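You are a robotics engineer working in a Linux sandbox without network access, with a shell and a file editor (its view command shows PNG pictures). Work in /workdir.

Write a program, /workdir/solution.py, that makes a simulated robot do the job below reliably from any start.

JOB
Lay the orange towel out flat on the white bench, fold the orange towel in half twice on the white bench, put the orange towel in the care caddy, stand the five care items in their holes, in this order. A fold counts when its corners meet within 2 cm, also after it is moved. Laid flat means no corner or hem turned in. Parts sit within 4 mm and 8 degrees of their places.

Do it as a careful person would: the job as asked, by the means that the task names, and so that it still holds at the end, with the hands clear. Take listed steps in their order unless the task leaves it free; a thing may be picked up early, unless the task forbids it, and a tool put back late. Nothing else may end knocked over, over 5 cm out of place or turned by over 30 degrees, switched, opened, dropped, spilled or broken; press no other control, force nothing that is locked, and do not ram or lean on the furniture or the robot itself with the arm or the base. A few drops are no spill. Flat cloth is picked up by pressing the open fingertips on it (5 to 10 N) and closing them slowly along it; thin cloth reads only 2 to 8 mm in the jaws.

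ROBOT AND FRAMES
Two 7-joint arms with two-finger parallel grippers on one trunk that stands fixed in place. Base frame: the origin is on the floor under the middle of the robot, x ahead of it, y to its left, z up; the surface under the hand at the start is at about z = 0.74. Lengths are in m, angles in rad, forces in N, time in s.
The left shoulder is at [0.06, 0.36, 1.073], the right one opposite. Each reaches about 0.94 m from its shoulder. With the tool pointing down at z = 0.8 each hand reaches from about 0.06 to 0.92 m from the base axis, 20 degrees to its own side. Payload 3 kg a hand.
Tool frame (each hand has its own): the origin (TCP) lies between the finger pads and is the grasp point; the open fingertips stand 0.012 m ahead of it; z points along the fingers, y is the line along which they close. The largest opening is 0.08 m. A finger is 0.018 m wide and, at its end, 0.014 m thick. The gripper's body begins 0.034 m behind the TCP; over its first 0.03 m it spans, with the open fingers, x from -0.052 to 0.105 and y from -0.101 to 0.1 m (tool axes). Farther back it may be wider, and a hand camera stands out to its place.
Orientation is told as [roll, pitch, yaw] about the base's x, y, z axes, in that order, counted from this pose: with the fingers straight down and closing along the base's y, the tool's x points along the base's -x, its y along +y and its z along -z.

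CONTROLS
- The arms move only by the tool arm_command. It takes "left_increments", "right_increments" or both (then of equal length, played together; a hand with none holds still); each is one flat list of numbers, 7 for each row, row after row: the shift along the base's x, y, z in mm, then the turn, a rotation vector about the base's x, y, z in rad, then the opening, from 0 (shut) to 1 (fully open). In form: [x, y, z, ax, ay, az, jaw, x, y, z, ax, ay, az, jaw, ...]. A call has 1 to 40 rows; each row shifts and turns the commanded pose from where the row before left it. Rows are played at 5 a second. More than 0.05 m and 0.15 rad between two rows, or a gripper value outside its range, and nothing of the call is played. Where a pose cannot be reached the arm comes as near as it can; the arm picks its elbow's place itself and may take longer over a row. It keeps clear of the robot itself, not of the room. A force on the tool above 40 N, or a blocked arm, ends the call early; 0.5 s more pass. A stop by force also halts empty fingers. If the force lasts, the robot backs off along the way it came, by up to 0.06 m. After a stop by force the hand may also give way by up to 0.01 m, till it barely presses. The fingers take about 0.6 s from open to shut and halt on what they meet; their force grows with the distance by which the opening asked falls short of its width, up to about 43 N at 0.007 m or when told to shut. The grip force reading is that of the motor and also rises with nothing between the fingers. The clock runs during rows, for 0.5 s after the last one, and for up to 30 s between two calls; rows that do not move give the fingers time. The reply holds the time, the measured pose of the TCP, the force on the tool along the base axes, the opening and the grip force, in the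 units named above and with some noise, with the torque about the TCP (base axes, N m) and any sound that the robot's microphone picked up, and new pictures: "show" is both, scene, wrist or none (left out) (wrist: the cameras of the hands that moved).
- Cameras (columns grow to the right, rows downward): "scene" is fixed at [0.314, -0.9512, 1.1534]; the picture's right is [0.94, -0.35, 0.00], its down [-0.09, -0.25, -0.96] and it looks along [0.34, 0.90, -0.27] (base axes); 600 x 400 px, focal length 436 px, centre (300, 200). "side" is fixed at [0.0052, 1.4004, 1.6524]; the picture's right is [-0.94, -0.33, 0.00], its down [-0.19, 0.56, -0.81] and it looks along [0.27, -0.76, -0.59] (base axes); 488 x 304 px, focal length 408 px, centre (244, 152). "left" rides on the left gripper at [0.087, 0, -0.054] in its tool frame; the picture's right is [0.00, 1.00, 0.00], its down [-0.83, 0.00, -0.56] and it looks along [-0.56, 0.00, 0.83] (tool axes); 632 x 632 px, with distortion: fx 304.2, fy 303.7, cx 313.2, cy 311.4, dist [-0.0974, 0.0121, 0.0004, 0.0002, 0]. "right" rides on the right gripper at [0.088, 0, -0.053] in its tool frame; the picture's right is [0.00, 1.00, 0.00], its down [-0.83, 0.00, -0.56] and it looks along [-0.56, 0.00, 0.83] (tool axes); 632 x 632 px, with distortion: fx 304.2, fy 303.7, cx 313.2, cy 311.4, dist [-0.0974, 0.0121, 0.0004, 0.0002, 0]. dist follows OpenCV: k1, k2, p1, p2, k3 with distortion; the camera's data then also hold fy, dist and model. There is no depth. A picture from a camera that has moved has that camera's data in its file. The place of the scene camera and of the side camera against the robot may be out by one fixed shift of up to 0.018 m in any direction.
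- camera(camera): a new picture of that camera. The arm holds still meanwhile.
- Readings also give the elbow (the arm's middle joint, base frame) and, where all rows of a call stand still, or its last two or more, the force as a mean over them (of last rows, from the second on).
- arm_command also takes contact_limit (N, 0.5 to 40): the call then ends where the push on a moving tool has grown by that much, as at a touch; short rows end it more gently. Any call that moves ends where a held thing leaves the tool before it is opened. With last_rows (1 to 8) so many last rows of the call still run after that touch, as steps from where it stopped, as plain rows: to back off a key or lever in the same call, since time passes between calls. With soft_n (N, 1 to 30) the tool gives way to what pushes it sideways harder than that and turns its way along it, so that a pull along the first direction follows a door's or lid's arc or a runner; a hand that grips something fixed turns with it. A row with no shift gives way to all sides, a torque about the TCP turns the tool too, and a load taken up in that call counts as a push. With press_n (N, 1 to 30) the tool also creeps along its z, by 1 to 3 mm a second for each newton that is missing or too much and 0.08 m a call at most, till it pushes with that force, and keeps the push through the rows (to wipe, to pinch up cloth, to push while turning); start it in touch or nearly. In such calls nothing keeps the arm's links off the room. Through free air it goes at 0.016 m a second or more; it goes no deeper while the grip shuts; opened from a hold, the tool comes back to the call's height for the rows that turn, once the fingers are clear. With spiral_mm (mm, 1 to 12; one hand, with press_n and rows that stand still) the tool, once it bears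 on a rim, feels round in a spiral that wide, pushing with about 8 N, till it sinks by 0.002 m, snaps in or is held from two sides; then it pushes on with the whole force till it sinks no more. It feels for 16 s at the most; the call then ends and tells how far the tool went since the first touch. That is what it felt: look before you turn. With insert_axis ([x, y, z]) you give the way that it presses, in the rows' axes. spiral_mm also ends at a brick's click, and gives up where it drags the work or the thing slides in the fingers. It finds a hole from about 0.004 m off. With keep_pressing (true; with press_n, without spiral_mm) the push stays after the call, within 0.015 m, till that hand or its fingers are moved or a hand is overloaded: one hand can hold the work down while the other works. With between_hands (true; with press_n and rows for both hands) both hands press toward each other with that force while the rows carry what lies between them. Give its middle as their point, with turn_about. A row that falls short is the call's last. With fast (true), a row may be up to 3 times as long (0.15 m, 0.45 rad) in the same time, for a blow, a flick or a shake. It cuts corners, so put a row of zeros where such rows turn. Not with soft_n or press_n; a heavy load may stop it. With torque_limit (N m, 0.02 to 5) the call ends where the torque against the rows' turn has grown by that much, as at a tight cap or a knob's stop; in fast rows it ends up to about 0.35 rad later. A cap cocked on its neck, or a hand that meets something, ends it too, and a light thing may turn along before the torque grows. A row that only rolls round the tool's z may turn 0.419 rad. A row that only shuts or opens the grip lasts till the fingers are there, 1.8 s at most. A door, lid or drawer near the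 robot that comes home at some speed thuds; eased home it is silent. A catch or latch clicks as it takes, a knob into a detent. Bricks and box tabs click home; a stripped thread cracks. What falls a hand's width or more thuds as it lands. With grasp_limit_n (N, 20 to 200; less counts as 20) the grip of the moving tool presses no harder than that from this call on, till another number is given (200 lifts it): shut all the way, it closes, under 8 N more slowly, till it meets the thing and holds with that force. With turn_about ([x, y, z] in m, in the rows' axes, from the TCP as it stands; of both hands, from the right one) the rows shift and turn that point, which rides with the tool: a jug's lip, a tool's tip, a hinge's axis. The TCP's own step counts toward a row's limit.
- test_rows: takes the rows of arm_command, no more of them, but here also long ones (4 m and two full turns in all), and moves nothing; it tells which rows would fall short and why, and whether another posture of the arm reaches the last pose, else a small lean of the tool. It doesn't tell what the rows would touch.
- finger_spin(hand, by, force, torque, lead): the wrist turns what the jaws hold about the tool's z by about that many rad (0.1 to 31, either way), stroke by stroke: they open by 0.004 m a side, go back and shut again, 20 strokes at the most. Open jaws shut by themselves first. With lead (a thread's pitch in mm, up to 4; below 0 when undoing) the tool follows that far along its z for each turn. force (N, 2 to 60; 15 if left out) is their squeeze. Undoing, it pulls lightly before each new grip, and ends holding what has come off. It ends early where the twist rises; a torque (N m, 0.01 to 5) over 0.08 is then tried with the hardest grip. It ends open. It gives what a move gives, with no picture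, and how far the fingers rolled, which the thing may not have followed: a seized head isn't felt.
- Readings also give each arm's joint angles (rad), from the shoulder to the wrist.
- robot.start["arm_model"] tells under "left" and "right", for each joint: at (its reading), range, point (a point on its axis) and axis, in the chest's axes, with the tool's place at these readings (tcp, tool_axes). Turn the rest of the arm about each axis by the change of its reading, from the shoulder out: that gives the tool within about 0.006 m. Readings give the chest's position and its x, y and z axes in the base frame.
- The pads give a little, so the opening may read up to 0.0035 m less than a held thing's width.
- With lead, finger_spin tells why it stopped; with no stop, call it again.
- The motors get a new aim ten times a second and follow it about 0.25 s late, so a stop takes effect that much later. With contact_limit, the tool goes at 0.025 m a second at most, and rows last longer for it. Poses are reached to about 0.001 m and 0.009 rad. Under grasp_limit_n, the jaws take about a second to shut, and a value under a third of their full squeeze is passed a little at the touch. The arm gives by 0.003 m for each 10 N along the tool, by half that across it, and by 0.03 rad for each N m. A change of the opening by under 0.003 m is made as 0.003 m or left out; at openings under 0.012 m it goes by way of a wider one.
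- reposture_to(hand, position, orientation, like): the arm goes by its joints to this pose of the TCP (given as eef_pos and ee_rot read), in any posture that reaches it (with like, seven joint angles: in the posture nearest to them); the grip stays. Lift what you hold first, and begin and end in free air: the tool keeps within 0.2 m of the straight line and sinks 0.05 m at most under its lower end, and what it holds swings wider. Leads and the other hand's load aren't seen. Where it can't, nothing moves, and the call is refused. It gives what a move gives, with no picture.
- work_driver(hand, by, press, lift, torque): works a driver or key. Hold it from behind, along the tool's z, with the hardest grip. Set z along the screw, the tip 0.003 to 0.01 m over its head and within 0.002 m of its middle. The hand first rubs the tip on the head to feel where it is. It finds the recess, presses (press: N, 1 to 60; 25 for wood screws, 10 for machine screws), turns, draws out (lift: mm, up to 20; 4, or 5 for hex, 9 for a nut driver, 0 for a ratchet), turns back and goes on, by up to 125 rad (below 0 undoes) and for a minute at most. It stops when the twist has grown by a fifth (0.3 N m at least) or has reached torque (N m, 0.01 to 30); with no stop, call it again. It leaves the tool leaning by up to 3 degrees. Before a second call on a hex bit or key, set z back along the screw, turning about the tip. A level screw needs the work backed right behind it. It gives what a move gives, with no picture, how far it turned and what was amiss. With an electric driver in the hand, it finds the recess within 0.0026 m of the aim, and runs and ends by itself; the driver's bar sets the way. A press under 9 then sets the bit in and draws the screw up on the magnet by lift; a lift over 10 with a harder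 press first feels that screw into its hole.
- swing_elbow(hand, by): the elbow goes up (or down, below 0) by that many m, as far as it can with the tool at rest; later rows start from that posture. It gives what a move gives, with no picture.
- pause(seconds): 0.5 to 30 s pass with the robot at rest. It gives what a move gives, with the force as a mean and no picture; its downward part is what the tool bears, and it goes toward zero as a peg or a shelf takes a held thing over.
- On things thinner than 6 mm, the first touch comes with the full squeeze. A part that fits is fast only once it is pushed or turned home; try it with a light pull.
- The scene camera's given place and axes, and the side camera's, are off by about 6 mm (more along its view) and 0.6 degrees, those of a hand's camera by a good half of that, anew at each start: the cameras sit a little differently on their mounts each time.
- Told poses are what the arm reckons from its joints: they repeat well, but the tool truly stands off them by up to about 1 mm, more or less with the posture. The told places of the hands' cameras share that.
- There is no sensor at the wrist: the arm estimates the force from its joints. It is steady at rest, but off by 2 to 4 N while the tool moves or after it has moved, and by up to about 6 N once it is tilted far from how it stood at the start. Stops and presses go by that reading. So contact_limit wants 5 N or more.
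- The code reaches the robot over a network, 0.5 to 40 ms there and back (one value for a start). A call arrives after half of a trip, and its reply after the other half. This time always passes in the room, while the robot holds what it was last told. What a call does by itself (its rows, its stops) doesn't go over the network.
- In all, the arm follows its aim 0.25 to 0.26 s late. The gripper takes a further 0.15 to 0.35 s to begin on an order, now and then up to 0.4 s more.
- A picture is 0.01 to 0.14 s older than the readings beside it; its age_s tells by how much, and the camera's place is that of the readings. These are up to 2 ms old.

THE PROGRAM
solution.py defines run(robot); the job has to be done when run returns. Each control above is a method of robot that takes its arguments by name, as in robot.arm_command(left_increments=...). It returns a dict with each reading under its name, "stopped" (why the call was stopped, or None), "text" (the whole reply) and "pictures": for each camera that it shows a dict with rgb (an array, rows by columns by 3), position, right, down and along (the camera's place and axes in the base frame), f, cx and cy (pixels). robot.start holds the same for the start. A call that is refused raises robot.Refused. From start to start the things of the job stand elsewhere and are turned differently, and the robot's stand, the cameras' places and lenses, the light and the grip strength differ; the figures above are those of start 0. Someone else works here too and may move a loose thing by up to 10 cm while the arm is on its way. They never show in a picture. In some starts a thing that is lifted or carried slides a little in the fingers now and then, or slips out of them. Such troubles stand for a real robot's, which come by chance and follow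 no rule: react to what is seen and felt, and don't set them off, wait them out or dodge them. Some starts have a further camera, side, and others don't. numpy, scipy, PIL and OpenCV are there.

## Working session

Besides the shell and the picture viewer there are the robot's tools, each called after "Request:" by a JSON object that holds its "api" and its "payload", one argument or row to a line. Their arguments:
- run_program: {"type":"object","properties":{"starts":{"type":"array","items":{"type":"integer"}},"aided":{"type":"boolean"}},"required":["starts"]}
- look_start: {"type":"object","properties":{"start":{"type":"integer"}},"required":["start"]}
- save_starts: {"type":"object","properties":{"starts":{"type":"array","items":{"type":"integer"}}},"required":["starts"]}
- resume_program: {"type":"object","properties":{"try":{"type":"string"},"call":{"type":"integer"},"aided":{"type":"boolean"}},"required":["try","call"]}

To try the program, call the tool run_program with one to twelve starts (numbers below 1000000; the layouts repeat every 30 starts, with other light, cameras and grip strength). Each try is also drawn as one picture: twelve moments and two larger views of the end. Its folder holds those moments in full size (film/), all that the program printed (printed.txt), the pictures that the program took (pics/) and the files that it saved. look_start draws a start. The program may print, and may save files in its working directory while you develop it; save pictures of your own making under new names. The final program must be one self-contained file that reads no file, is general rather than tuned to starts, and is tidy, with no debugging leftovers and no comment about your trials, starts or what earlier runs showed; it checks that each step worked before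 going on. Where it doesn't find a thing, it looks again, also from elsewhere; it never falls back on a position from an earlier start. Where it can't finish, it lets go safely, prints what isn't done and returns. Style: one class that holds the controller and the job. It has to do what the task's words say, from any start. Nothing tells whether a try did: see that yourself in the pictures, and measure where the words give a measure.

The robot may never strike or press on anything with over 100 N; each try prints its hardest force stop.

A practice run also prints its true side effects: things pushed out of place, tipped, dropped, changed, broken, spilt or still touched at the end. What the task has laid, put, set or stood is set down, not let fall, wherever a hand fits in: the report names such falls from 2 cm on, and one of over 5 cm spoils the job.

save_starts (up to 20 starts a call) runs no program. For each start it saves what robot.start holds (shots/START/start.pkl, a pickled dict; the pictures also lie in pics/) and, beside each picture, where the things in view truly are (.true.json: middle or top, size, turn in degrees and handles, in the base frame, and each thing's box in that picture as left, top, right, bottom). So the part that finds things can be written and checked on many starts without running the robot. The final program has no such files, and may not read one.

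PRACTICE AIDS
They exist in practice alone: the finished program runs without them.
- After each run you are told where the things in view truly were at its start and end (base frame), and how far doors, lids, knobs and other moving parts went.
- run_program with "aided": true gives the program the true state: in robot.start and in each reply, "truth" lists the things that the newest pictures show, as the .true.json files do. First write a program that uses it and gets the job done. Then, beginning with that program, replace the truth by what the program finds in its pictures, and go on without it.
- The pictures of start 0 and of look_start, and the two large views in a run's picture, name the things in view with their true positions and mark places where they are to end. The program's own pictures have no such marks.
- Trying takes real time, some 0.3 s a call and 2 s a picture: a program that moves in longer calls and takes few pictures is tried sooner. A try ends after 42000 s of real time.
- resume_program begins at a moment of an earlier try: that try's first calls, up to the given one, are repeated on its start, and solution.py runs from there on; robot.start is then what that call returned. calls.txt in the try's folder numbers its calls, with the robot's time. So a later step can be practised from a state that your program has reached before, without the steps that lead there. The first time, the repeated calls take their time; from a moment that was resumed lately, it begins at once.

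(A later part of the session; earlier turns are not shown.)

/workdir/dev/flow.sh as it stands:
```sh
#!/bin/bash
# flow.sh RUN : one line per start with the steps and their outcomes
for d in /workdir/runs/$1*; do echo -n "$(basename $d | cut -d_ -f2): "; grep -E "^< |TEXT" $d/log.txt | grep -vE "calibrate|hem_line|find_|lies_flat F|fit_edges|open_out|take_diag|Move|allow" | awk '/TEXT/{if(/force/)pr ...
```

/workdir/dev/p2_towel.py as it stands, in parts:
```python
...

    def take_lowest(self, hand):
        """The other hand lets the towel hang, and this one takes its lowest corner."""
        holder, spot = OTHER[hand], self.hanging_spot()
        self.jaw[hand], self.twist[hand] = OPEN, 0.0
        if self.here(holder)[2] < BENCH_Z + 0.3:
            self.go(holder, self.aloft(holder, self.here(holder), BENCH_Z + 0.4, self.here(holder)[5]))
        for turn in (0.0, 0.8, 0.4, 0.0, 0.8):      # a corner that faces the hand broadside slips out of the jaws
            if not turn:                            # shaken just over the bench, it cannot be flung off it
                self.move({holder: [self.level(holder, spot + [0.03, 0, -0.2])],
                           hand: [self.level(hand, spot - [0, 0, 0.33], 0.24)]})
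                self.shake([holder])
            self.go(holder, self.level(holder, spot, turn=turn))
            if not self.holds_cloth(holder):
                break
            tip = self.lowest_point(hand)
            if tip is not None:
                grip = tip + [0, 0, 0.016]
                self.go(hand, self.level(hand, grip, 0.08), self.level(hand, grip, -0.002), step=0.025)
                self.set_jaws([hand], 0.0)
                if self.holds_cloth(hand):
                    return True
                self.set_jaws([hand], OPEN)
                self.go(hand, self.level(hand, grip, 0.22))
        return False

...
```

```bash
cd /workdir/dev; ./flow.sh 046 | sed 's/lies_flatlies_flat/LF/g; s/lowest_point#[0-9]* /./g; s/corner_now[^ ]* //g; s/end_now[^ ]* //g; s/take_lowest/tl/g'; for d in ../runs/046*; do grep -B1 -E "TEXT.*(force|reach|block)" $d/log.txt | cut -c1-300 | sed "s/^/$(basename $d | cut -c10-) /"; done
```

```text
start420: near- !L take#24 ..tl#43 .tl#54 spread#58 next+ top+ take#72 spread#77 LF smooth#91 near+ !L take#114 spread#119 LF smooth#133 LF near+ lay_flat#135 near+ !L take#146 fold_lengthwise#159 !['righthandout slide_to_edge#177 take_end#182 fold_across#190 !['righthandout near- take#204 .tl#216 ..tl#236 spread#240 next+ top+ take#254 spread#259 near+ !L take#292 spread#297 LF smooth#310 LF near+ lay_flat#312 near+ !L take#332 fold_lengthwise#345 !['righthandout slide_to_edge#373 take_end#378 fold_across#386 !['righthandout 
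start421: near- take#24 .tl#34 .tl#45 spread#49 next+ top- take_fold#62 spread#67 next+ top+ take#81 spread#86 LF smooth#100 LF near+ lay_flat#102 near+ !L take#123 fold_lengthwise#136 !['righthandout !['righthandout 
start422: near- take#24 .tl#34 ..tl#54 spread#58 next+ top+ !L take#73 spread#78 near+ take#105 spread#110 LF smooth#123 LF near+ lay_flat#125 near+ !L take#147 fold_lengthwise#160 near- take#185 .tl#195 .tl#206 spread#210 next- .tl#224 spread#228 next- .tl#242 spread#246 next- .tl#260 spread#264 next- .tl#279 near- take#293 .!['lefthandout tl#303 !['lefthandout !['lefthandout !['lefthandout !['lefthandout .!['lefthandout .!['lefthandout .!['lefthandout !['lefthandout !['lefthandout .!['lefthandout .tl#352 !['lefthandout spread-#353 !['lefthandout !['lefthandout near- take#369 .tl#379 .tl#390 spread#394 
start423: near- take#24 .tl#34 .tl#45 spread#49 next+ top- take_fold#62 spread#67 next+ top+ take#82 spread#87 near+ take#112 spread#117 near- take#131 .tl#141 ..tl#161 spread#165 next+ top+ take#180 spread#185 near+ !L take#209 spread#214 LF smooth#228 LF near+ lay_flat#230 near+ take#241 fold_lengthwise#254 near- take#272 .tl#282 .tl#293 spread#297 next- .tl#311 !F spread-#315 near- take#330 ..tl#349 .tl#360 spread-#364 
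start424: near- take#24 .tl#34 ..tl#54 spread#58 next- .tl#72 !L spread-#73 near- take#88 .tl#98 .tl#109 spread#113 next+ top+ take#129 spread#134 near+ take#150 spread#155 near+ take#170 spread#175 near+ !L take#210 spread#215 LF smooth#228 LF near+ lay_flat#230 near+ take#240 fold_lengthwise#253 !['righthandout slide_to_edge#271 take_end#276 fold_across#284 !['righthandout slide_to_edge#304 take_end#309 stow#315 
start428: near- take#24 .tl#34 .tl#45 spread#49 next+ top+ !L take#73 spread#78 LF smooth#92 LF near+ lay_flat#94 near+ take#116 fold_lengthwise#129 !['righthandout slide_to_edge#147 take_end#152 fold_across#160 !['righthandout slide_to_edge#179 take_end#184 stow#190 near- take_middle#209 .tl#219 .tl#230 spread#234 next+ top- take_fold#246 spread#251 next+ top+ take#266 spread#271 near+ !L take#297 spread#302 LF smooth#315 LF near+ lay_flat#317 near+ take#328 fold_lengthwise#341 !['righthandout slide_to_edge#360 take_end#365 fold_across#373 !['righthandout near- take#397 .tl#411 .tl#422 spread#426 
start430: near- !L take#23 .tl#33 .tl#44 spread#48 next+ top+ take#62 spread#67 near+ take#85 spread#90 LF smooth#103 LF near+ lay_flat#105 near+ take#116 fold_lengthwise#129 near- !L take#147 .tl#157 .tl#168 spread#172 next- .tl#186 !L spread-#190 near- take#203 .!['lefthandout .!['lefthandout .!['lefthandout .!['lefthandout .!['lefthandout tl-#253 near- take#268 .tl#278 !['lefthandout !['lefthandout !['lefthandout !['lefthandout !['lefthandout .!['lefthandout .!['lefthandout .!['lefthandout !['lefthandout !['lefthandout .!F tl#323 !['lefthandout spread-#324 !['lefthandout !['lefthandout near- take#339 .tl#349 .tl#360 spread#364 next- .tl#378 spread#382 
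start432: near- take#23 .tl#33 !['lefthandout !['lefthandout .tl#44 !['lefthandout spread-#45 !['lefthandout !['lefthandout near- take#60 .tl#70 .tl#81 spread#85 next+ top+ take#99 spread#104 near- take#118 .!['lefthandout .tl#141 !['lefthandout !['lefthandout .!['lefthandout ..tl#170 !['lefthandout spread-#171 !['lefthandout !['lefthandout near- take#186 .tl#196 .tl#207 spread#211 next+ top- take_fold#224 spread#229 next+ top+ take#243 spread#248 near- take#263 .tl#273 !['lefthandout !['lefthandout .tl#284 !['lefthandout spread-#285 !['lefthandout !['lefthandout near- take#300 .tl#310 .tl#321 spread#325 next+ top+ take#339 spread#344 
start433: near- take#23 .!['lefthandout .!['lefthandout .!['lefthandout .!['lefthandout .!['lefthandout !['lefthandout tl-#73 near- take#87 .!['lefthandout .!['lefthandout .!['lefthandout .!['lefthandout .!['lefthandout tl-#137 near- take#152 .!['lefthandout tl#162 !['lefthandout !['lefthandout !['lefthandout !['lefthandout .!F !['lefthandout .!['lefthandout .!['lefthandout !['lefthandout !['lefthandout .!['lefthandout .tl-#213 !['lefthandout !['lefthandout near- take#228 .tl#238 .tl#249 spread#253 next+ top- take_fold#266 spread#271 next- .tl#285 spread#289 next+ top- take_fold#302 spread#307 next- .tl#321 near- take#355 .!['lefthandout tl#365 !['lefthandout !['lefthandout !['lefthandout !['lefthandout .tl#376 !['lefthandout spread-#377 !['lefthandout !['lefthandout 
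start438: near- take#22 ..tl#41 ..tl#61 spread#65 next+ top- take_fold#78 spread#83 next+ top+ !L take#97 spread#102 near+ !L take#128 spread#133 LF smooth#147 LF near+ lay_flat#149 near+ !L take#160 fold_lengthwise#173 !['righthandout slide_to_edge#192 take_end#197 fold_across#205 !['righthandout near- take#218 .tl#230 .tl#241 spread#245 next+ top- take_fold#259 spread#264 next+ !['righthandout top+ take#279 spread#284 near+ !L take#310 spread#315 LF smooth#329 LF near+ lay_flat#331 near+ take#350 fold_lengthwise#363 !['righthandout slide_to_edge#381 take_end#386 fold_across#394 !['righthandout slide_to_edge#414 take_end#419 stow#425 !['righthandout 
start440: near- take#23 .tl#33 .tl#44 spread#48 next+ top- take_fold#61 spread#66 next+ top+ take#80 spread#85 near+ !L take#101 spread#106 LF smooth#119 LF near+ lay_flat#121 near+ take#132 fold_lengthwise#145 slide_to_edge#163 take_end#168 fold_across#176 near- take#208 .tl#220 ..tl#240 spread#244 next- .tl#258 spread#262 next+ top- .tl#278 spread#282 next+ top+ take#297 spread#302 LF smooth#317 LF near+ lay_flat#319 near+ take#340 fold_lengthwise#353 slide_to_edge#372 take_end#377 fold_across#385 
start442: near- !L !L take#32 .tl#42 .tl#53 spread#57 next+ top- take_fold#69 spread#74 next+ !['righthandout top+ take#89 spread#94 near+ take#119 spread#124 LF smooth#137 near+ !L take#158 spread#163 LF smooth#176 LF near+ lay_flat#178 near+ !L take#197 fold_lengthwise#210 !['righthandout slide_to_edge#229 take_end#234 fold_across#242 !['righthandout slide_to_edge#261 take_end#266 stow#272 near- take_middle#291 .tl#301 .tl#312 spread#316 next+ top- take_fold#329 spread#334 next+ top+ take#349 spread#354 near+ take#371 spread#376 
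420       #161 t=329.0 r[ 0.765 -0.077  0.92  -0.222  0.     0.421] F[0.1, 1.4, -1.6] w0.0800 g0  Q [ 0.39  1.23 -0.13  0.46  0.2   1.67 -0.08]
420       TEXT ['right hand out of reach, approached as far as the arm can: row 13 (row 13: the arm is stretched; short by 0.02 m and 0.07 rad)']
420 --
420       #191 t=374.8 r[ 0.756 -0.061  0.92  -0.236  0.003 -0.005] F[-0.4, 0.8, -0.8] w0.0796 g0  Q [ 0.45  1.24 -0.26  0.44  0.33  1.69  0.34]
420       TEXT ['right hand out of reach, approached as far as the arm can: row 6 (row 6: the arm is stretched; short by 0.03 m and 0.07 rad)']
420 --
420       #348 t=700.0 r[ 0.756 -0.071  0.92  -0.248  0.002  0.252] F[-0.7, 0.1, -0.7] w0.0800 g0  Q [ 0.45  1.27 -0.35  0.4   0.42  1.73  0.06]
420       TEXT ['right hand out of reach, approached as far as the arm can: row 13 (row 13: the arm is stretched; short by 0.008 m and 0.035 rad)']
420 --
420       #387 t=768.3 r[ 0.751 -0.059  0.92  -0.253  0.006 -0.014] F[-0.2, 0.6, -0.3] w0.0800 g0  Q [ 0.56  1.24 -0.6   0.52  0.64  1.71  0.28]
420       TEXT ['right hand out of reach, approached as far as the arm can: row 6 (row 6: the arm is stretched; short by 0.02 m and 0.052 rad)']
421       #138 t=296.6 r[ 0.789 -0.162  0.92  -0.231 -0.005  0.334] F[-0.4, -0.8, -0.2] w0.0799 g0  Q [ 0.36  1.22 -0.37  0.51  0.38  1.68 -0.15]
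421       TEXT ['right hand out of reach, approached as far as the arm can: row 13 (row 13: the arm is stretched; short by 0.032 m and 0.122 rad)']
421 --
421       #144 t=302.9 r[ 0.713 -0.291  1.19  -0.297  0.006  0.004] F[-1.1, -1.5, 0.5] w0.0799 g0  Q [ 0.22  0.89 -0.52  0.39  0.44  2.2   0.03]
421       TEXT ['right hand out of reach, approached as far as the arm can: row 3 (row 3: the arm is stretched; short by 0.017 m and 0.0 rad)']
422       #302 t=659.4 l[ 0.534 -0.225  1.147  0.35  -1.254 -1.3  ] F[-0.3, -4.3, 3.4] w0.0798 g0  Q [ 2.86 -1.44 -1.55  1.72 -1.92  0.3   0.49]
422       TEXT ['left hand out of reach, approached as far as the arm can: row 7 (row 7: joint 1 at its end (1 is at the shoulder); short by 0.022 m and 0.0 rad)']
422 --
422       #304 t=662.9 l[ 0.511 -0.232  1.301  0.349 -1.254 -1.304] F[0.2, -3.9, 2.3] w0.0020 g24 r[ 0.483 -0.398  1.387  0.343  1.256  1.301] F[3.7, -0.7, 2.0] w0.0030 g11  Q [ 2.86 -0.91 -1.62  1.68 -1.18  0.17  0.26] [ 1.11 -1.18 -0.91  2.11  0.23  1.12 -1.08]
422       TEXT ['left hand out of reach, approached as far as the arm can: row 5 (row 5: joint 1 at its end (1 is at the shoulder); short by 0.006 m and 0.0 rad)']
422 --
422       #306 t=665.9 l[ 0.512 -0.232  1.301  0.344 -1.249 -1.3  ] F[-0.5, -3.9, 2.8] w0.0020 g24 r[ 0.478 -0.414  1.346  0.345  1.255  1.299] F[2.7, -0.9, 2.8] w0.0800 g0  Q [ 2.86 -0.92 -1.61  1.68 -1.17  0.18  0.26] [ 1.06 -1.23 -0.96  2.19  0.21  1.12 -1.14]
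422       TEXT ['left hand out of reach, approached as far as the arm can: row 1 (row 1: joint 1 at its end (1 is at the shoulder); short by 0.009 m and 0.0 rad)']
422       #307 t=667.8 l[ 0.513 -0.231  1.301  0.347 -1.25  -1.301] F[0.5, -4.8, 0.8] w0.0020 g24 {'fast': True} Q [ 2.86 -0.91 -1.62  1.68 -1.16  0.18  0.25]
422       TEXT ['left hand out of reach, approached as far as the arm can: row 3 (row 3: joint 1 at its end (1 is at the shoulder); short by 0.067 m and 0.0 rad)']
422       #308 t=669.3 l[ 0.515 -0.23   1.306  0.347 -1.25  -1.301] F[0.8, -4.0, -0.1] w0.0020 g24  Q [ 2.85 -0.87 -1.63  1.68 -1.06  0.16  0.19]
422       TEXT ['left hand out of reach, approached as far as the arm can: row 1 (row 1: joint 1 at its end (1 is at the shoulder); short by 0.038 m and 0.0 rad)']
422 --
422       #317 t=684.6 l[ 0.515 -0.231  1.312  0.373 -1.226 -1.271] F[0.6, -3.8, 0.8] w0.0020 g24  Q [ 2.86 -0.87 -1.61  1.66 -1.14  0.2   0.28]
422       TEXT ['left hand out of reach, approached as far as the arm can: row 1 (row 1: joint 1 at its end (1 is at the shoulder); short by 0.007 m and 0.035 rad)']
422 --
422       #326 t=700.4 l[ 0.515 -0.231  1.315  0.385 -1.222 -1.261] F[0.0, -4.5, 1.7] w0.0020 g24  Q [ 2.86 -0.86 -1.62  1.66 -1.14  0.2   0.29]
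422       TEXT ['left hand out of reach, approached as far as the arm can: row 1 (row 1: joint 1 at its end (1 is at the shoulder); short by 0.02 m and 0.052 rad)']
422 --
422       #335 t=717.3 l[ 0.515 -0.231  1.314  0.383 -1.225 -1.263] F[0.5, -4.4, 1.5] w0.0020 g24 r[ 0.449 -0.485  0.94   0.353  1.251  1.303] F[2.9, -0.4, 0.7] w0.0800 g0  Q [ 2.86 -0.88 -1.6   1.66 -1.17  0.22  0.3 ] [ 0.96 -1.2  -1.78  2.48  0.01  1.   -1.9 ]
422       TEXT ['left hand out of reach, approached as far as the arm can: row 1 (row 1: joint 1 at its end (1 is at the shoulder); short by 0.01 m and 0.0 rad)']
422       #336 t=719.2 l[ 0.518 -0.229  1.315  0.382 -1.223 -1.263] F[-0.3, -5.7, 2.3] w0.0018 g24 {'fast': True} Q [ 2.86 -0.89 -1.6   1.65 -1.17  0.22  0.29]
422       TEXT ['left hand out of reach, approached as far as the arm can: row 3 (row 3: joint 1 at its end (1 is at the shoulder); short by 0.067 m and 0.0 rad)']
422       #337 t=720.7 l[ 0.519 -0.229  1.317  0.384 -1.222 -1.262] F[-0.3, -5.1, 1.7] w0.0018 g24  Q [ 2.85 -0.86 -1.62  1.66 -1.1   0.2   0.26]
422       TEXT ['left hand out of reach, approached as far as the arm can: row 1 (row 1: joint 1 at its end (1 is at the shoulder); short by 0.037 m and 0.017 rad)']
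422 --
422       #346 t=735.9 l[ 0.519 -0.229  1.322  0.414 -1.212 -1.237] F[-0.6, -4.6, 1.4] w0.0018 g24  Q [ 2.86 -0.87 -1.6   1.64 -1.2   0.24  0.34]
422       TEXT ['left hand out of reach, approached as far as the arm can: row 1 (row 1: joint 1 at its end (1 is at the shoulder); short by 0.008 m and 0.035 rad)']
422 --
422       #353 t=748.7 l[ 0.498 -0.215  1.232  0.231 -0.684 -1.382] F[0.0, -5.8, 1.5] w0.0018 g24 r[ 0.499 -0.468  1.017  0.176  0.627  1.436] F[1.6, 0.9, 1.5] w0.0018 g24  Q [ 2.86 -0.76 -1.6   1.65 -0.84  0.77 -0.02] [ 0.94 -0.66 -1.34  2.46  0.01  0.9  -1.77]
422       TEXT ['left hand out of reach, approached as far as the arm can: row 6 (row 6: joint 1 at its end (1 is at the shoulder); short by 0.015 m and 0.087 rad)']
422 --
422       #354 t=749.5 l[ 0.498 -0.215  1.229  0.232 -0.684 -1.381] F[-1.0, -4.1, 1.2] w0.0018 g24 r[ 0.495 -0.469  1.002  0.165  0.589  1.436] F[0.6, 0.6, 2.2] w0.0018 g24  Q [ 2.86 -0.79 -1.58  1.66 -0.88  0.78 -0.  ] [ 0.94 -0.64 -1.35  2.48 -0.01  0.87 -1.77]
422       TEXT ['left hand out of reach, approached as far as the arm can: row 1 (row 1: joint 1 at its end (1 is at the shoulder); short by 0.025 m and 0.035 rad)']
422 --
422       #356 t=751.7 l[ 0.498 -0.215  1.229  0.235 -0.677 -1.378] F[-0.5, -3.4, 1.8] w0.0452 g0 r[ 0.495 -0.469  1.018  0.131  0.469  1.432] F[1.6, 0.5, 1.0] w0.0447 g0  Q [ 2.86 -0.75 -1.6   1.66 -0.84  0.77 -0.02] [ 0.86 -0.58 -1.22  2.47 -0.06  0.9  -1.69]
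422       TEXT ['left hand out of reach, approached as far as the arm can: row 1 (row 1: joint 1 at its end (1 is at the shoulder); short by 0.015 m and 0.052 rad)']
423       #315 t=684.9 l[ 0.398 -0.158  1.018  0.005 -0.007 -1.58 ] F[-0.9, -18.4, -2.6] w0.0027 g44 r[ 0.4   -0.58   1.012 -0.01   0.007  1.579] F[0.3, 19.1, 1.3] w0.0037 g44  Q [ 1.49  0.29 -0.54  1.88  0.18  1.01 -0.7 ] [-0.48 -0.35 -0.09  2.6  -0.04  0.9  -2.12]
423       TEXT ['stopped in row 2 (left hand): the force on the tool passed its limit at 42 N (the readings are from after the stop); the commanded pose is now the measured one']
424       #255 t=558.7 r[ 0.74  -0.037  0.92  -0.259 -0.003  0.225] F[1.2, 1.2, 0.1] w0.0799 g0  Q [ 0.44  1.24 -0.09  0.44  0.18  1.71  0.18]
424       TEXT ['right hand out of reach, approached as far as the arm can: row 15 (row 15: the arm is stretched; short by 0.027 m and 0.105 rad)']
424 --
424       #285 t=605.6 r[ 0.744 -0.051  0.92  -0.265  0.001  0.002] F[2.8, -0.4, -0.8] w0.0799 g0  Q [ 0.52  1.19 -0.38  0.56  0.44  1.68  0.32]
424       TEXT ['right hand out of reach, approached as far as the arm can: row 5 (row 5: the arm is stretched; short by 0.014 m and 0.035 rad)']
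428       #131 t=257.5 r[ 0.768 -0.102  0.92  -0.244 -0.006  0.265] F[-0.4, 1.4, 1.4] w0.0795 g0  Q [ 0.3   1.22  0.1   0.48 -0.02  1.68  0.08]
428       TEXT ['right hand out of reach, approached as far as the arm can: row 13 (row 13: the arm is stretched; short by 0.01 m and 0.035 rad)']
428 --
428       #161 t=303.7 r[ 0.764 -0.097  0.92  -0.258 -0.    -0.018] F[0.1, 0.7, 0.1] w0.0795 g0  Q [ 0.4   1.24 -0.24  0.45  0.3   1.72  0.31]
< truncated lines 78-176 >
....012 m and 0.052 rad)']
432 --
432       #286 t=622.6 l[ 0.486 -0.167  1.199  0.103 -0.351 -1.49 ] F[-1.3, -0.6, -1.0] w0.0019 g24 r[ 0.473 -0.503  1.075  0.078  0.294  1.506] F[0.5, -0.3, 0.0] w0.0019 g24  Q [ 2.86 -0.74 -1.57  1.59 -0.75  1.19 -0.19] [ 0.02 -0.34 -0.43  2.4   0.18  1.1  -1.98]
432       TEXT ['left hand out of reach, approached as far as the arm can: row 1 (row 1: joint 1 at its end (1 is at the shoulder); short by 0.02 m and 0.017 rad)']
432 --
432       #288 t=624.9 l[ 0.487 -0.166  1.2    0.103 -0.351 -1.489] F[-0.6, -1.8, -1.0] w0.0445 g0 r[ 0.473 -0.504  1.102  0.057  0.194  1.502] F[0.5, 0.5, -1.0] w0.0453 g0  Q [ 2.86 -0.72 -1.59  1.59 -0.72  1.18 -0.2 ] [-0.   -0.37 -0.37  2.36  0.08  1.14 -1.88]
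432       TEXT ['left hand out of reach, approached as far as the arm can: row 1 (row 1: joint 1 at its end (1 is at the shoulder); short by 0.025 m and 0.052 rad)']
433       #32 t=53.7 l[ 0.53  -0.186  1.002  0.345 -1.253 -1.301] F[4.2, 0.8, -0.5] w0.0801 g0  Q [ 2.86 -1.4  -1.65  2.05  0.44 -0.45 -1.8 ]
433       TEXT ['left hand out of reach, approached as far as the arm can: row 6 (row 6: joint 1 at its end (1 is at the shoulder); short by 0.016 m and 0.0 rad)']
433 --
433       #41 t=69.2 l[ 0.509 -0.188  1.026  0.349 -1.254 -1.302] F[2.6, 0.2, 0.8] w0.0801 g0  Q [ 2.86 -1.31 -1.65  2.11  0.4  -0.49 -1.67]
433       TEXT ['left hand out of reach, approached as far as the arm can: row 5 (row 5: joint 1 at its end (1 is at the shoulder); short by 0.009 m and 0.0 rad)']
433 --
433       #50 t=83.2 l[ 0.526 -0.187  1.028  0.347 -1.253 -1.302] F[5.2, -1.1, -0.4] w0.0801 g0  Q [ 2.86 -1.24 -1.72  2.09  0.26 -0.43 -1.48]
433       TEXT ['left hand out of reach, approached as far as the arm can: row 5 (row 5: joint 1 at its end (1 is at the shoulder); short by 0.018 m and 0.0 rad)']
433 --
433       #61 t=105.2 l[ 0.525 -0.187  1.019  0.349 -1.254 -1.301] F[3.2, -0.2, -0.7] w0.0801 g0  Q [ 2.86 -1.34 -1.64  2.06  0.44 -0.46 -1.74]
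433       TEXT ['left hand out of reach, approached as far as the arm can: row 5 (row 5: joint 1 at its end (1 is at the shoulder); short by 0.016 m and 0.0 rad)']
433 --
433       #70 t=120.6 l[ 0.506 -0.187  1.024  0.355 -1.253 -1.296] F[3.5, -1.6, 1.5] w0.0801 g0  Q [ 2.86 -1.33 -1.64  2.12  0.4  -0.51 -1.68]
433       TEXT ['left hand out of reach, approached as far as the arm can: row 5 (row 5: joint 1 at its end (1 is at the shoulder); short by 0.012 m and 0.0 rad)']
433 --
433       #73 t=125.1 l[ 0.46  -0.114  0.997  0.336 -1.252 -1.303] F[3.5, -1.8, -0.7] w0.0801 g0  Q [ 2.65 -1.27 -1.72  2.44  0.09 -0.57 -1.39]
433       TEXT ['left hand out of reach, approached as far as the arm can: row 3 (row 3: joint 6 at its end (1 is at the shoulder); short by 0.015 m and 0.0 rad)']
433 --
433       #96 t=175.0 l[ 0.505 -0.192  1.062  0.349 -1.254 -1.299] F[1.6, -0.6, -0.7] w0.0801 g0  Q [ 2.86 -1.19 -1.64  2.11  0.41 -0.46 -1.55]
433       TEXT ['left hand out of reach, approached as far as the arm can: row 5 (row 5: joint 1 at its end (1 is at the shoulder); short by 0.008 m and 0.0 rad)']
433 --
433       #105 t=189.6 l[ 0.512 -0.192  1.058  0.35  -1.258 -1.302] F[4.7, 0.0, -0.3] w0.0801 g0  Q [ 2.86 -1.21 -1.64  2.09  0.41 -0.45 -1.58]
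433       TEXT ['left hand out of reach, approached as far as the arm can: row 5 (row 5: joint 1 at its end (1 is at the shoulder); short by 0.012 m and 0.0 rad)']
433 --
433       #114 t=203.6 l[ 0.504 -0.192  1.061  0.35  -1.249 -1.295] F[3.0, -0.5, -2.1] w0.0801 g0  Q [ 2.86 -1.19 -1.64  2.11  0.42 -0.46 -1.56]
433       TEXT ['left hand out of reach, approached as far as the arm can: row 5 (row 5: joint 1 at its end (1 is at the shoulder); short by 0.008 m and 0.0 rad)']
433 --
433       #125 t=226.3 l[ 0.511 -0.193  1.068  0.348 -1.257 -1.298] F[2.4, -2.4, -0.8] w0.0798 g0  Q [ 2.86 -1.16 -1.65  2.09  0.4  -0.44 -1.52]
433       TEXT ['left hand out of reach, approached as far as the arm can: row 5 (row 5: joint 1 at its end (1 is at the shoulder); short by 0.011 m and 0.0 rad)']
433 --
433       #134 t=241.1 l[ 0.496 -0.193  1.061  0.348 -1.251 -1.305] F[4.3, 1.7, 0.6] w0.0801 g0  Q [ 2.86 -1.19 -1.63  2.13  0.42 -0.48 -1.57]
433       TEXT ['left hand out of reach, approached as far as the arm can: row 5 (row 5: joint 1 at its end (1 is at the shoulder); short by 0.003 m and 0.0 rad)']
433 --
433       #161 t=306.6 l[ 0.542 -0.199  1.138  0.35  -1.252 -1.298] F[4.2, 0.4, -1.3] w0.0801 g0  Q [ 2.86 -0.95 -1.67  1.97  0.47 -0.26 -1.4 ]
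433       TEXT ['left hand out of reach, approached as far as the arm can: row 6 (row 6: joint 1 at its end (1 is at the shoulder); short by 0.005 m and 0.0 rad)']
433 --
433       #163 t=310.9 l[ 0.511 -0.231  1.292  0.352 -1.258 -1.3  ] F[2.9, -0.8, -1.4] w0.0018 g26 r[ 0.482 -0.4    1.388  0.347  1.257  1.296] F[-0.1, -3.4, 3.5] w0.0018 g26  Q [ 2.86 -0.93 -1.62  1.69 -1.25  0.17  0.32] [ 0.34 -0.53 -0.68  2.03  0.98  1.55 -1.59]
433       TEXT ['left hand out of reach, approached as far as the arm can: row 5 (row 5: joint 1 at its end (1 is at the shoulder); short by 0.016 m and 0.0 rad)']
433 --
433       #165 t=313.7 l[ 0.511 -0.232  1.292  0.354 -1.255 -1.298] F[1.9, -0.1, -0.8] w0.0018 g26 r[ 0.478 -0.416  1.347  0.347  1.257  1.297] F[1.5, -4.9, 1.0] w0.0801 g0  Q [ 2.86 -0.93 -1.62  1.69 -1.25  0.17  0.32] [ 0.33 -0.54 -0.72  2.11  0.96  1.56 -1.68]
433       TEXT ['left hand out of reach, approached as far as the arm can: row 1 (row 1: joint 1 at its end (1 is at the shoulder); short by 0.009 m and 0.0 rad)']
433       #166 t=315.0 l[ 0.515 -0.231  1.293  0.364 -1.255 -1.292] F[4.0, 0.1, -0.5] w0.0018 g26 {'fast': True} Q [ 2.86 -0.92 -1.63  1.68 -1.23  0.15  0.31]
433       TEXT ['left hand out of reach, approached as far as the arm can: row 3 (row 3: joint 1 at its end (1 is at the shoulder); short by 0.066 m and 0.0 rad)']
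433       #167 t=315.8 l[ 0.515 -0.23   1.297  0.36  -1.256 -1.294] F[2.7, -0.9, 0.3] w0.0018 g26  Q [ 2.86 -0.92 -1.62  1.68 -1.22  0.17  0.3 ]
433       TEXT ['left hand out of reach, approached as far as the arm can: row 1 (row 1: joint 1 at its end (1 is at the shoulder); short by 0.032 m and 0.0 rad)']
433 --
433       #172 t=325.7 r[ 0.551 -0.243  0.826  0.348  1.247  1.302] F[0.2, -4.3, 3.2] w0.0801 g0  Q [ 0.55  0.65 -0.66  2.34  1.85  1.59 -2.79]
433       TEXT ['stopped in row 15 (right hand): the force on the tool passed its limit at 40 N (the readings are from after the stop); the commanded pose is now the measured one']
433 --
433       #176 t=331.6 l[ 0.516 -0.229  1.302  0.384 -1.239 -1.27 ] F[3.1, -0.1, 0.0] w0.0018 g26  Q [ 2.86 -0.95 -1.58  1.66 -1.31  0.23  0.37]
433       TEXT ['left hand out of reach, approached as far as the arm can: row 1 (row 1: joint 1 at its end (1 is at the shoulder); short by 0.008 m and 0.035 rad)']
433 --
433       #185 t=347.5 l[ 0.516 -0.23   1.305  0.393 -1.236 -1.263] F[3.6, -1.3, -0.4] w0.0018 g26  Q [ 2.86 -0.94 -1.59  1.66 -1.31  0.23  0.38]
433       TEXT ['left hand out of reach, approached as far as the arm can: row 1 (row 1: joint 1 at its end (1 is at the shoulder); short by 0.022 m and 0.052 rad)']
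433 --
433       #194 t=365.3 l[ 0.516 -0.23   1.306  0.394 -1.236 -1.262] F[3.7, -0.5, -2.6] w0.0018 g26 r[ 0.492 -0.46   0.908  0.351  1.259  1.299] F[0.1, -2.6, 0.5] w0.0801 g0  Q [ 2.86 -0.94 -1.59  1.66 -1.31  0.23  0.38] [ 0.4   0.72 -1.11  2.28  1.45  2.01 -2.82]
433       TEXT ['left hand out of reach, approached as far as the arm can: row 1 (row 1: joint 1 at its end (1 is at the shoulder); short by 0.009 m and 0.0 rad)']
433       #195 t=366.6 l[ 0.518 -0.229  1.306  0.396 -1.233 -1.262] F[4.2, 1.0, -0.3] w0.0018 g26 {'fast': True} Q [ 2.86 -0.92 -1.6   1.66 -1.28  0.22  0.36]
433       TEXT ['left hand out of reach, approached as far as the arm can: row 3 (row 3: joint 1 at its end (1 is at the shoulder); short by 0.069 m and 0.0 rad)']
433       #196 t=367.3 l[ 0.518 -0.23   1.308  0.396 -1.235 -1.261] F[3.6, 0.6, -0.5] w0.0018 g26  Q [ 2.86 -0.91 -1.61  1.66 -1.25  0.21  0.35]
433       TEXT ['left hand out of reach, approached as far as the arm can: row 1 (row 1: joint 1 at its end (1 is at the shoulder); short by 0.039 m and 0.017 rad)']
433 --
433       #205 t=383.6 l[ 0.519 -0.229  1.312  0.413 -1.222 -1.239] F[3.2, -1.9, -1.2] w0.0018 g26  Q [ 2.86 -0.92 -1.59  1.64 -1.29  0.24  0.39]
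433       TEXT ['left hand out of reach, approached as far as the arm can: row 1 (row 1: joint 1 at its end (1 is at the shoulder); short by 0.009 m and 0.035 rad)']
433 --
433       #214 t=401.1 l[ 0.499 -0.236  1.205  0.332 -0.975 -1.237] F[4.4, -2.9, -1.4] w0.0018 g26  Q [ 2.86 -0.93 -1.64  1.76 -1.29  0.4   0.41]
433       TEXT ['left hand out of reach, approached as far as the arm can: row 4 (row 4: the arm would meet the other arm; short by 0.005 m and 0.017 rad)']
433 --
433       #216 t=403.2 l[ 0.5   -0.235  1.21   0.33  -0.942 -1.242] F[2.3, -2.5, 0.5] w0.0453 g0  Q [ 2.86 -0.95 -1.6   1.74 -1.29  0.48  0.38]
433       TEXT ['left hand out of reach, approached as far as the arm can: row 1 (row 1: joint 1 at its end (1 is at the shoulder); short by 0.011 m and 0.087 rad)']
433 --
433       #364 t=758.4 l[ 0.581 -0.211  1.119  0.349 -1.242 -1.299] F[3.0, 0.3, -0.4] w0.0801 g0  Q [ 2.86 -1.5  -1.58  1.66 -1.76  0.28  0.26]
433       TEXT ['left hand out of reach, approached as far as the arm can: row 6 (row 6: joint 1 at its end (1 is at the shoulder); short by 0.004 m and 0.0 rad)']
433 --
433       #366 t=761.9 l[ 0.51  -0.232  1.294  0.349 -1.256 -1.303] F[3.1, -0.3, 0.2] w0.0024 g26 r[ 0.482 -0.4    1.388  0.349  1.25   1.3  ] F[0.3, -4.8, 1.5] w0.0039 g20  Q [ 2.86 -0.94 -1.61  1.69 -1.25  0.18  0.31] [ 0.41 -0.56 -0.72  2.04  0.94  1.52 -1.57]
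433       TEXT ['left hand out of reach, approached as far as the arm can: row 5 (row 5: joint 1 at its end (1 is at the shoulder); short by 0.015 m and 0.0 rad)']
433 --
433       #368 t=764.5 l[ 0.51  -0.232  1.294  0.349 -1.254 -1.303] F[3.8, -1.3, -1.7] w0.0024 g26 r[ 0.477 -0.416  1.346  0.351  1.252  1.299] F[0.3, -4.6, 2.1] w0.0795 g0  Q [ 2.86 -0.94 -1.61  1.69 -1.25  0.18  0.31] [ 0.39 -0.58 -0.76  2.12  0.92  1.52 -1.66]
433       TEXT ['left hand out of reach, approached as far as the arm can: row 1 (row 1: joint 1 at its end (1 is at the shoulder); short by 0.009 m and 0.0 rad)']
433       #369 t=766.6 l[ 0.513 -0.23   1.294  0.349 -1.254 -1.303] F[3.8, -1.6, 0.7] w0.0024 g26 {'fast': True} Q [ 2.86 -0.93 -1.61  1.68 -1.23  0.17  0.29]
433       TEXT ['left hand out of reach, approached as far as the arm can: row 3 (row 3: joint 1 at its end (1 is at the shoulder); short by 0.067 m and 0.0 rad)']
433       #370 t=767.5 l[ 0.513 -0.231  1.301  0.349 -1.256 -1.303] F[2.8, -0.7, -1.3] w0.0024 g26  Q [ 2.86 -0.9  -1.62  1.68 -1.15  0.16  0.25]
433       TEXT ['left hand out of reach, approached as far as the arm can: row 1 (row 1: joint 1 at its end (1 is at the shoulder); short by 0.038 m and 0.0 rad)']
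433 --
433       #377 t=781.3 l[ 0.497 -0.215  1.216  0.194 -0.687 -1.421] F[4.0, -1.1, 0.3] w0.0024 g26 r[ 0.477 -0.465  1.011  0.167  0.628  1.435] F[-2.6, -1.3, 0.2] w0.0018 g26  Q [ 2.86 -0.75 -1.63  1.68 -0.78  0.74 -0.09] [ 0.5  -0.33 -0.95  2.5   0.46  0.99 -2.12]
433       TEXT ['left hand out of reach, approached as far as the arm can: row 6 (row 6: joint 1 at its end (1 is at the shoulder); short by 0.009 m and 0.052 rad)']
433 --
433       #378 t=782.0 l[ 0.496 -0.215  1.212  0.196 -0.679 -1.415] F[3.7, -2.0, 0.7] w0.0024 g26 r[ 0.473 -0.467  0.996  0.155  0.585  1.435] F[-1.5, -2.7, 1.2] w0.0018 g26  Q [ 2.86 -0.77 -1.62  1.68 -0.82  0.75 -0.06] [ 0.5  -0.31 -0.94  2.53  0.44  0.94 -2.13]
433       TEXT ['left hand out of reach, approached as far as the arm can: row 1 (row 1: joint 1 at its end (1 is at the shoulder); short by 0.026 m and 0.035 rad)']
433 --
433       #380 t=784.3 l[ 0.496 -0.214  1.213  0.197 -0.679 -1.413] F[2.6, -2.3, -1.2] w0.0447 g0 r[ 0.473 -0.466  1.012  0.127  0.469  1.433] F[-0.2, -2.7, -1.0] w0.0447 g0  Q [ 2.85 -0.79 -1.6   1.68 -0.84  0.77 -0.05] [ 0.42 -0.36 -0.82  2.53  0.28  0.93 -1.97]
433       TEXT ['left hand out of reach, approached as far as the arm can: row 1 (row 1: joint 1 at its end (1 is at the shoulder); short by 0.015 m and 0.07 rad)']
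438       #175 t=361.5 r[ 0.762 -0.081  0.919 -0.24  -0.002  0.29 ] F[0.8, -0.5, -3.6] w0.0800 g0  Q [ 0.4   1.21 -0.15  0.49  0.22  1.67  0.04]
438       TEXT ['right hand out of reach, approached as far as the arm can: row 13 (row 13: the arm is stretched; short by 0.019 m and 0.07 rad)']
438 --
438       #206 t=412.5 r[ 0.757 -0.072  0.92  -0.243 -0.004 -0.021] F[0.7, -3.6, -1.5] w0.0794 g0  Q [ 0.5   1.2  -0.41  0.55  0.45  1.67  0.3 ]
438       TEXT ['right hand out of reach, approached as far as the arm can: row 6 (row 6: the arm is stretched; short by 0.027 m and 0.07 rad)']
438 --
438       #269 t=550.6 r[ 0.603 -0.18   0.99  -0.302  0.002 -0.   ] F[-0.5, -1.2, -1.0] w0.0797 g0  Q [ 0.33  0.32 -0.04  1.81  0.1   1.3   0.25]
438       TEXT ['right hand out of reach, approached as far as the arm can: row 6 (row 6: the arm would meet the other arm; short by 0.032 m and 0.0 rad)']
438 --
438       #365 t=742.3 r[ 0.753 -0.06   0.919 -0.242 -0.006  0.294] F[-1.6, 0.0, 0.0] w0.0800 g0  Q [ 0.47  1.23 -0.32  0.48  0.37  1.69  0.03]
438       TEXT ['right hand out of reach, approached as far as the arm can: row 14 (row 14: the arm is stretched; short by 0.02 m and 0.07 rad)']
438 --
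438       #395 t=786.3 r[ 0.751 -0.06   0.921 -0.251 -0.001 -0.015] F[-1.5, -2.3, 1.9] w0.0800 g0  Q [ 0.56  1.24 -0.63  0.52  0.66  1.71  0.28]
438       TEXT ['right hand out of reach, approached as far as the arm can: row 5 (row 5: the arm is stretched; short by 0.018 m and 0.052 rad)']
438 --
438       #426 t=849.1 r[ 0.563  0.215  0.919 -0.28  -0.003  0.072] F[-1.2, -1.3, -2.3] w0.0800 g0  Q [ 0.82  1.24 -0.1   0.44  0.29  1.66  0.71]
438       TEXT ['right hand out of reach, approached as far as the arm can: row 16 (row 16: the arm is stretched; short by 0.01 m and 0.07 rad)']
442       #79 t=166.1 r[ 0.615 -0.24   0.964 -0.299  0.001 -0.002] F[2.5, -1.2, 0.5] w0.0796 g0  Q [-0.13  0.36  0.36  1.85 -0.06  1.24  0.26]
442       TEXT ['right hand out of reach, approached as far as the arm can: row 6 (row 6: the arm would meet the other arm; short by 0.04 m and 0.0 rad)']
442 --
442       #212 t=447.5 r[ 0.763 -0.095  0.92  -0.253 -0.006  0.214] F[1.1, -2.3, -1.9] w0.0798 g0  Q [ 0.46  1.28 -0.53  0.4   0.57  1.75  0.05]
442       TEXT ['right hand out of reach, approached as far as the arm can: row 14 (row 14: the arm is stretched; short by 0.027 m and 0.105 rad)']
442 --
442       #243 t=494.7 r[ 0.757 -0.091  0.92  -0.269 -0.003 -0.006] F[1.3, -0.6, -0.5] w0.0798 g0  Q [ 0.42  1.14 -0.21  0.61  0.27  1.65  0.3 ]
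442       TEXT ['right hand out of reach, approached as far as the arm can: row 5 (row 5: the arm is stretched; short by 0.013 m and 0.035 rad)']
```

```bash
cd /workdir/dev; awk '/^> fold_lengthwise/{p=1} p{print}' ../runs/046_start421/log.txt | sed 's/ Q .*//' | cut -c1-230 | head -60; grep -h EDGE ../runs/046*/log.txt | tr '\n' ' '
```

```text
> fold_lengthwise <(1364, 2)> 
< near_hem {left: tip[ 0.451 -0.069] a92 f0.2 l0.392/0.290, right: tip[ 0.413 -0.46 ] a93 f0.3 l0.299/0.392}
> take {left: tip[ 0.451 -0.069] a92 f0.2 l0.392/0.290, right: tip[ 0.413 -0.46 ] a93 f0.3 l0.299/0.392} 
      #103 t=242.9 l[ 0.451 -0.095  0.84  -0.    -0.002 -1.712] F[0.9, -0.1, 1.0] w0.0360 g0 
      #104 t=246.6 r[ 0.417 -0.444  0.841  0.004 -0.004  1.536] F[0.3, -0.7, 1.1] w0.0357 g0 
   PIC 19 #105 left take ([[0.411, -0.464, 0.741], [0.708, -0.483, 0.741], [0.738, -0.09, 0.743], [0.451, -0.069, 0.741]], 1.0)
   PIC 20 #106 right take ([[0.411, -0.464, 0.741], [0.708, -0.483, 0.741], [0.738, -0.09, 0.743], [0.451, -0.069, 0.741]], 1.0)
      #107 t=248.4 l[ 0.451 -0.107  0.764 -0.    -0.002 -1.71 ] F[0.9, 0.4, -0.4] w0.0360 g0 r[ 0.416 -0.448  0.764  0.002  0.007  1.534] F[0.2, -0.7, -0.2] w0.0357 g0 
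      #108 t=250.5 l[ 0.45  -0.107  0.753  0.001 -0.002 -1.71 ] F[1.6, -0.3, 1.1] w0.0360 g0 r[ 0.417 -0.449  0.754  0.005  0.005  1.534] F[0.2, 0.1, 3.2] w0.0357 g0 
      #109 t=251.9 l[ 0.45  -0.107  0.753  0.003 -0.002 -1.71 ] F[0.9, 0.5, 3.6] w0.0360 g0 r[ 0.417 -0.449  0.754  0.007  0.005  1.534] F[-0.6, 0.4, 5.2] w0.0357 g0 
      #110 t=253.2 l[ 0.451 -0.107  0.753  0.005 -0.003 -1.71 ] F[0.6, 1.3, 5.9] w0.0360 g0 r[ 0.417 -0.449  0.754  0.009  0.005  1.534] F[-1.2, 0.2, 7.9] w0.0357 g0 
      #111 t=255.8 l[ 0.451 -0.107  0.754  0.003  0.002 -1.719] F[1.6, -0.3, 2.1] w0.0116 g0 r[ 0.417 -0.449  0.754  0.004 -0.002  1.534] F[-0.1, -0.1, 2.1] w0.0071 g0 
      TEXT ['stopped in row 3 (left hand): the held thing left the tool; the commanded pose is now the measured one']
      #112 t=257.1 l[ 0.451 -0.108  0.754  0.003  0.002 -1.719] F[1.5, -0.4, 1.0] w0.0000 g27 r[ 0.418 -0.449  0.755  0.005 -0.     1.534] F[0.2, -0.5, 4.9] w0.0017 g24 
      #113 t=258.2 l[ 0.451 -0.108  0.77   0.003  0.002 -1.719] F[0.4, -0.1, -2.3] w0.0000 g27 r[ 0.417 -0.449  0.77   0.004 -0.002  1.534] F[0.3, 0.1, -0.1] w0.0014 g23 
      #114 t=259.6 l[ 0.45  -0.108  0.77   0.003  0.002 -1.719] F[0.3, 0.1, -2.2] w0.0449 g0 
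      #115 t=260.7 l[ 0.451 -0.108  0.85   0.003  0.002 -1.719] F[0.3, 0.1, -0.4] w0.0449 g0 
   PIC 21 #116 left take ([[0.415, -0.458, 0.748], [0.695, -0.486, 0.741], [0.734, -0.092, 0.743], [0.442, -0.071, 0.741]], 0.97)
      #117 t=262.4 l[ 0.448 -0.103  0.764  0.001 -0.004 -1.719] F[1.4, 0.7, 0.0] w0.0360 g0 
      #118 t=264.5 l[ 0.449 -0.103  0.754  0.001 -0.004 -1.717] F[0.8, 1.2, 0.7] w0.0360 g0 
      #119 t=265.9 l[ 0.449 -0.103  0.753  0.005 -0.004 -1.717] F[0.4, 2.0, 4.8] w0.0357 g0 
      #120 t=267.2 l[ 0.449 -0.103  0.753  0.006 -0.004 -1.717] F[1.0, 2.8, 6.6] w0.0360 g0 
      #121 t=273.5 l[ 0.45  -0.104  0.754  0.005 -0.003 -1.717] F[2.3, -0.2, 5.9] w0.0071 g1 
      #122 t=274.6 l[ 0.45  -0.104  0.754 -0.    -0.003 -1.718] F[2.0, -0.3, 5.8] w0.0020 g28 
      #123 t=275.7 l[ 0.449 -0.102  0.766 -0.005 -0.001 -1.717] F[1.1, -0.5, -2.2] w0.0020 g29 
< take True t=276 #123 real=917
      #124 t=278.4 l[ 0.581 -0.11   0.862  0.007 -0.001 -1.687] F[0.1, -0.6, -0.5] w0.0020 g28 r[ 0.551 -0.454  0.862 -0.003 -0.002  1.51 ] F[0.2, -0.5, 0.0] w0.0014 g23 
   PIC 22 #125 left corner_now ([[0.55, -0.467, 0.847], [0.691, -0.476, 0.741], [0.731, -0.084, 0.741], [0.575, -0.089, 0.858]], 0.58)
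< corner_now tip[ 0.734 -0.084] a82 f2.1 l0.077/0.119
   PIC 23 #126 right corner_now ([[0.551, -0.467, 0.847], [0.691, -0.476, 0.741], [0.731, -0.084, 0.741], [0.575, -0.089, 0.858]], 0.58)
< corner_now tip[ 0.686 -0.477] a92 f0.2 l0.107/0.095
      #127 t=280.6 l[ 0.678 -0.106  0.803  0.063 -0.044 -1.702] F[0.3, -0.1, -0.5] w0.0020 g28 r[ 0.637 -0.457  0.802 -0.001  0.004  1.457] F[0.1, 0.7, -0.2] w0.0014 g22 
   PIC 24 #128 left corner_now ([[0.636, -0.471, 0.786], [0.69, -0.473, 0.741], [0.736, -0.082, 0.741], [0.672, -0.085, 0.798]], 0.51)
< corner_now tip[ 0.738 -0.082] a84 f0.9 l0.071/0.113
   PIC 25 #129 right corner_now ([[0.636, -0.471, 0.786], [0.69, -0.473, 0.741], [0.736, -0.082, 0.741], [0.672, -0.085, 0.798]], 0.51)
< corner_now tip[ 0.686 -0.475] a90 f0.0 l0.107/0.113
      #130 t=282.0 l[ 0.712 -0.104  0.779  0.046 -0.039 -1.697] F[0.1, -0.6, -0.8] w0.0020 g29 r[ 0.666 -0.454  0.78   0.004 -0.002  1.442] F[0.9, 0.7, -0.7] w0.0014 g23 
   PIC 26 #131 left fold_lengthwise ([[0.664, -0.468, 0.765], [0.691, -0.467, 0.741], [0.747, -0.076, 0.741], [0.706, -0.083, 0.774]], 0.5)
   PIC 27 #132 right fold_lengthwise ([[0.664, -0.468, 0.765], [0.691, -0.467, 0.741], [0.747, -0.076, 0.741], [0.706, -0.083, 0.774]], 0.5)
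STATE carried L [-41  -7  33]=53 R [-27  -1  24]=36 in [ -42 -385   -9]=387 out [ -56 -391    0]=395 z [33 24  0  0] w 2.0 1.4 | [ 0.706 -0.083  0.664 -0.468  0.691 -0.467  0.747 -0.076]
      #133 t=288.0 l[ 0.713 -0.104  0.779  0.046 -0.039 -1.697] F[0.7, 0.9, -0.7] w0.0143 g0 r[ 0.666 -0.454  0.78   0.004 -0.001  1.442] F[0.7, -0.5, -0.6] w0.0286 g0 
      #134 t=289.5 l[ 0.712 -0.103  0.858  0.162 -0.121 -1.696] F[1.4, 0.3, -0.2] w0.0143 g0 r[ 0.666 -0.454  0.86  -0.003 -0.004  1.443] F[0.8, -0.4, -1.1] w0.0286 g0 
   PIC 28 #135 left drop_hem ([[0.683, -0.456, 0.748], [0.692, -0.456, 0.743], [0.768, -0.074, 0.741], [0.71, -0.083, 0.852]], 0.5)
   PIC 29 #136 right drop_hem ([[0.683, -0.456, 0.748], [0.692, -0.456, 0.743], [0.768, -0.074, 0.741], [0.71, -0.083, 0.852]], 0.5)
DROP 1 left gap 14 w 2.0 g 29 at [ 0.712 -0.104  0.779  0.046 -0.039 -1.697]
DROP 1 right gap 28 w 1.4 g 23 at [ 0.666 -0.454  0.78   0.004 -0.002  1.442]
< fold_lengthwise True t=290 #136 real=974
STATE fold1 L [-58  -9 111]=126 R [-9  0  5]=10 in [ -27 -373 -104]=388 out [ -76 -382    2]=389 z [111   7   2   0] w 14.3 28.6 | [ 0.71  -0.083  0.683 -0.456  0.692 -0.456  0.768 -0.074]
      #137 t=293.3 l[ 0.419  0.299  1.101  0.     0.    -0.005] F[2.1, -0.6, -1.1] w0.0143 g0 
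      #138 t=296.6 r[ 0.789 -0.162  0.92  -0.231 -0.005  0.334] F[-0.4, -0.8, -0.2] w0.0799 g0 
      TEXT ['right hand out of reach, approached as far as the arm can: row 13 (row 13: the arm is stretched; short by 0.032 m and 0.122 rad)']
   PIC 30 #139 right experiment ([[0.572, 0.286, 0.755], [0.626, 0.191, 0.741], [0.387, 0.279, 0.815], [0.401, 0.294, 1.098]], 0.22)
      #140 t=298.9 r[ 0.752 -0.456  0.91  -0.298  0.005  0.001] F[0.1, -1.0, 0.0] w0.0799 g0 
   PIC 31 #141 right experiment ([[0.572, 0.286, 0.755], [0.626, 0.191, 0.741], [0.387, 0.278, 0.814], [0.401, 0.294, 1.097]], 0.22)
      #142 t=301.2 r[ 0.61  -0.29   1.19  -0.298 -0.008 -0.002] F[-0.7, -1.7, -0.5] w0.0799 g0 
   PIC 32 #143 right experiment ([[0.572, 0.286, 0.754], [0.626, 0.191, 0.741], [0.387, 0.277, 0.814], [0.402, 0.293, 1.097]], 0.22)
      #144 t=302.9 r[ 0.713 -0.291  1.19  -0.297  0.006  0.004] F[-1.1, -1.5, 0.5] w0.0799 g0 
      TEXT ['right hand out of reach, approached as far as the arm can: row 3 (row 3: the arm is stretched; short by 0.017 m and 0.0 rad)']
   PIC 33 #145 right experiment ([[0.572, 0.286, 0.754], [0.626, 0.191, 0.741], [0.387, 0.278, 0.815], [0.402, 0.293, 1.097]], 0.22)
      #146 t=305.0 r[ 0.56  -0.14   1.19  -0.3   -0.003 -0.003] F[0.1, -0.8, -0.2] w0.0799 g0 
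EDGE -0.409 EDGE -0.5079999999999999 EDGE -0.606 EDGE -0.5579999999999999 EDGE -0.407 EDGE -0.45499999999999996 EDGE -0.609 EDGE -0.557 EDGE -0.607 EDGE -0.408 EDGE -0.5559999999999999 EDGE -0.45599999999999996 
```

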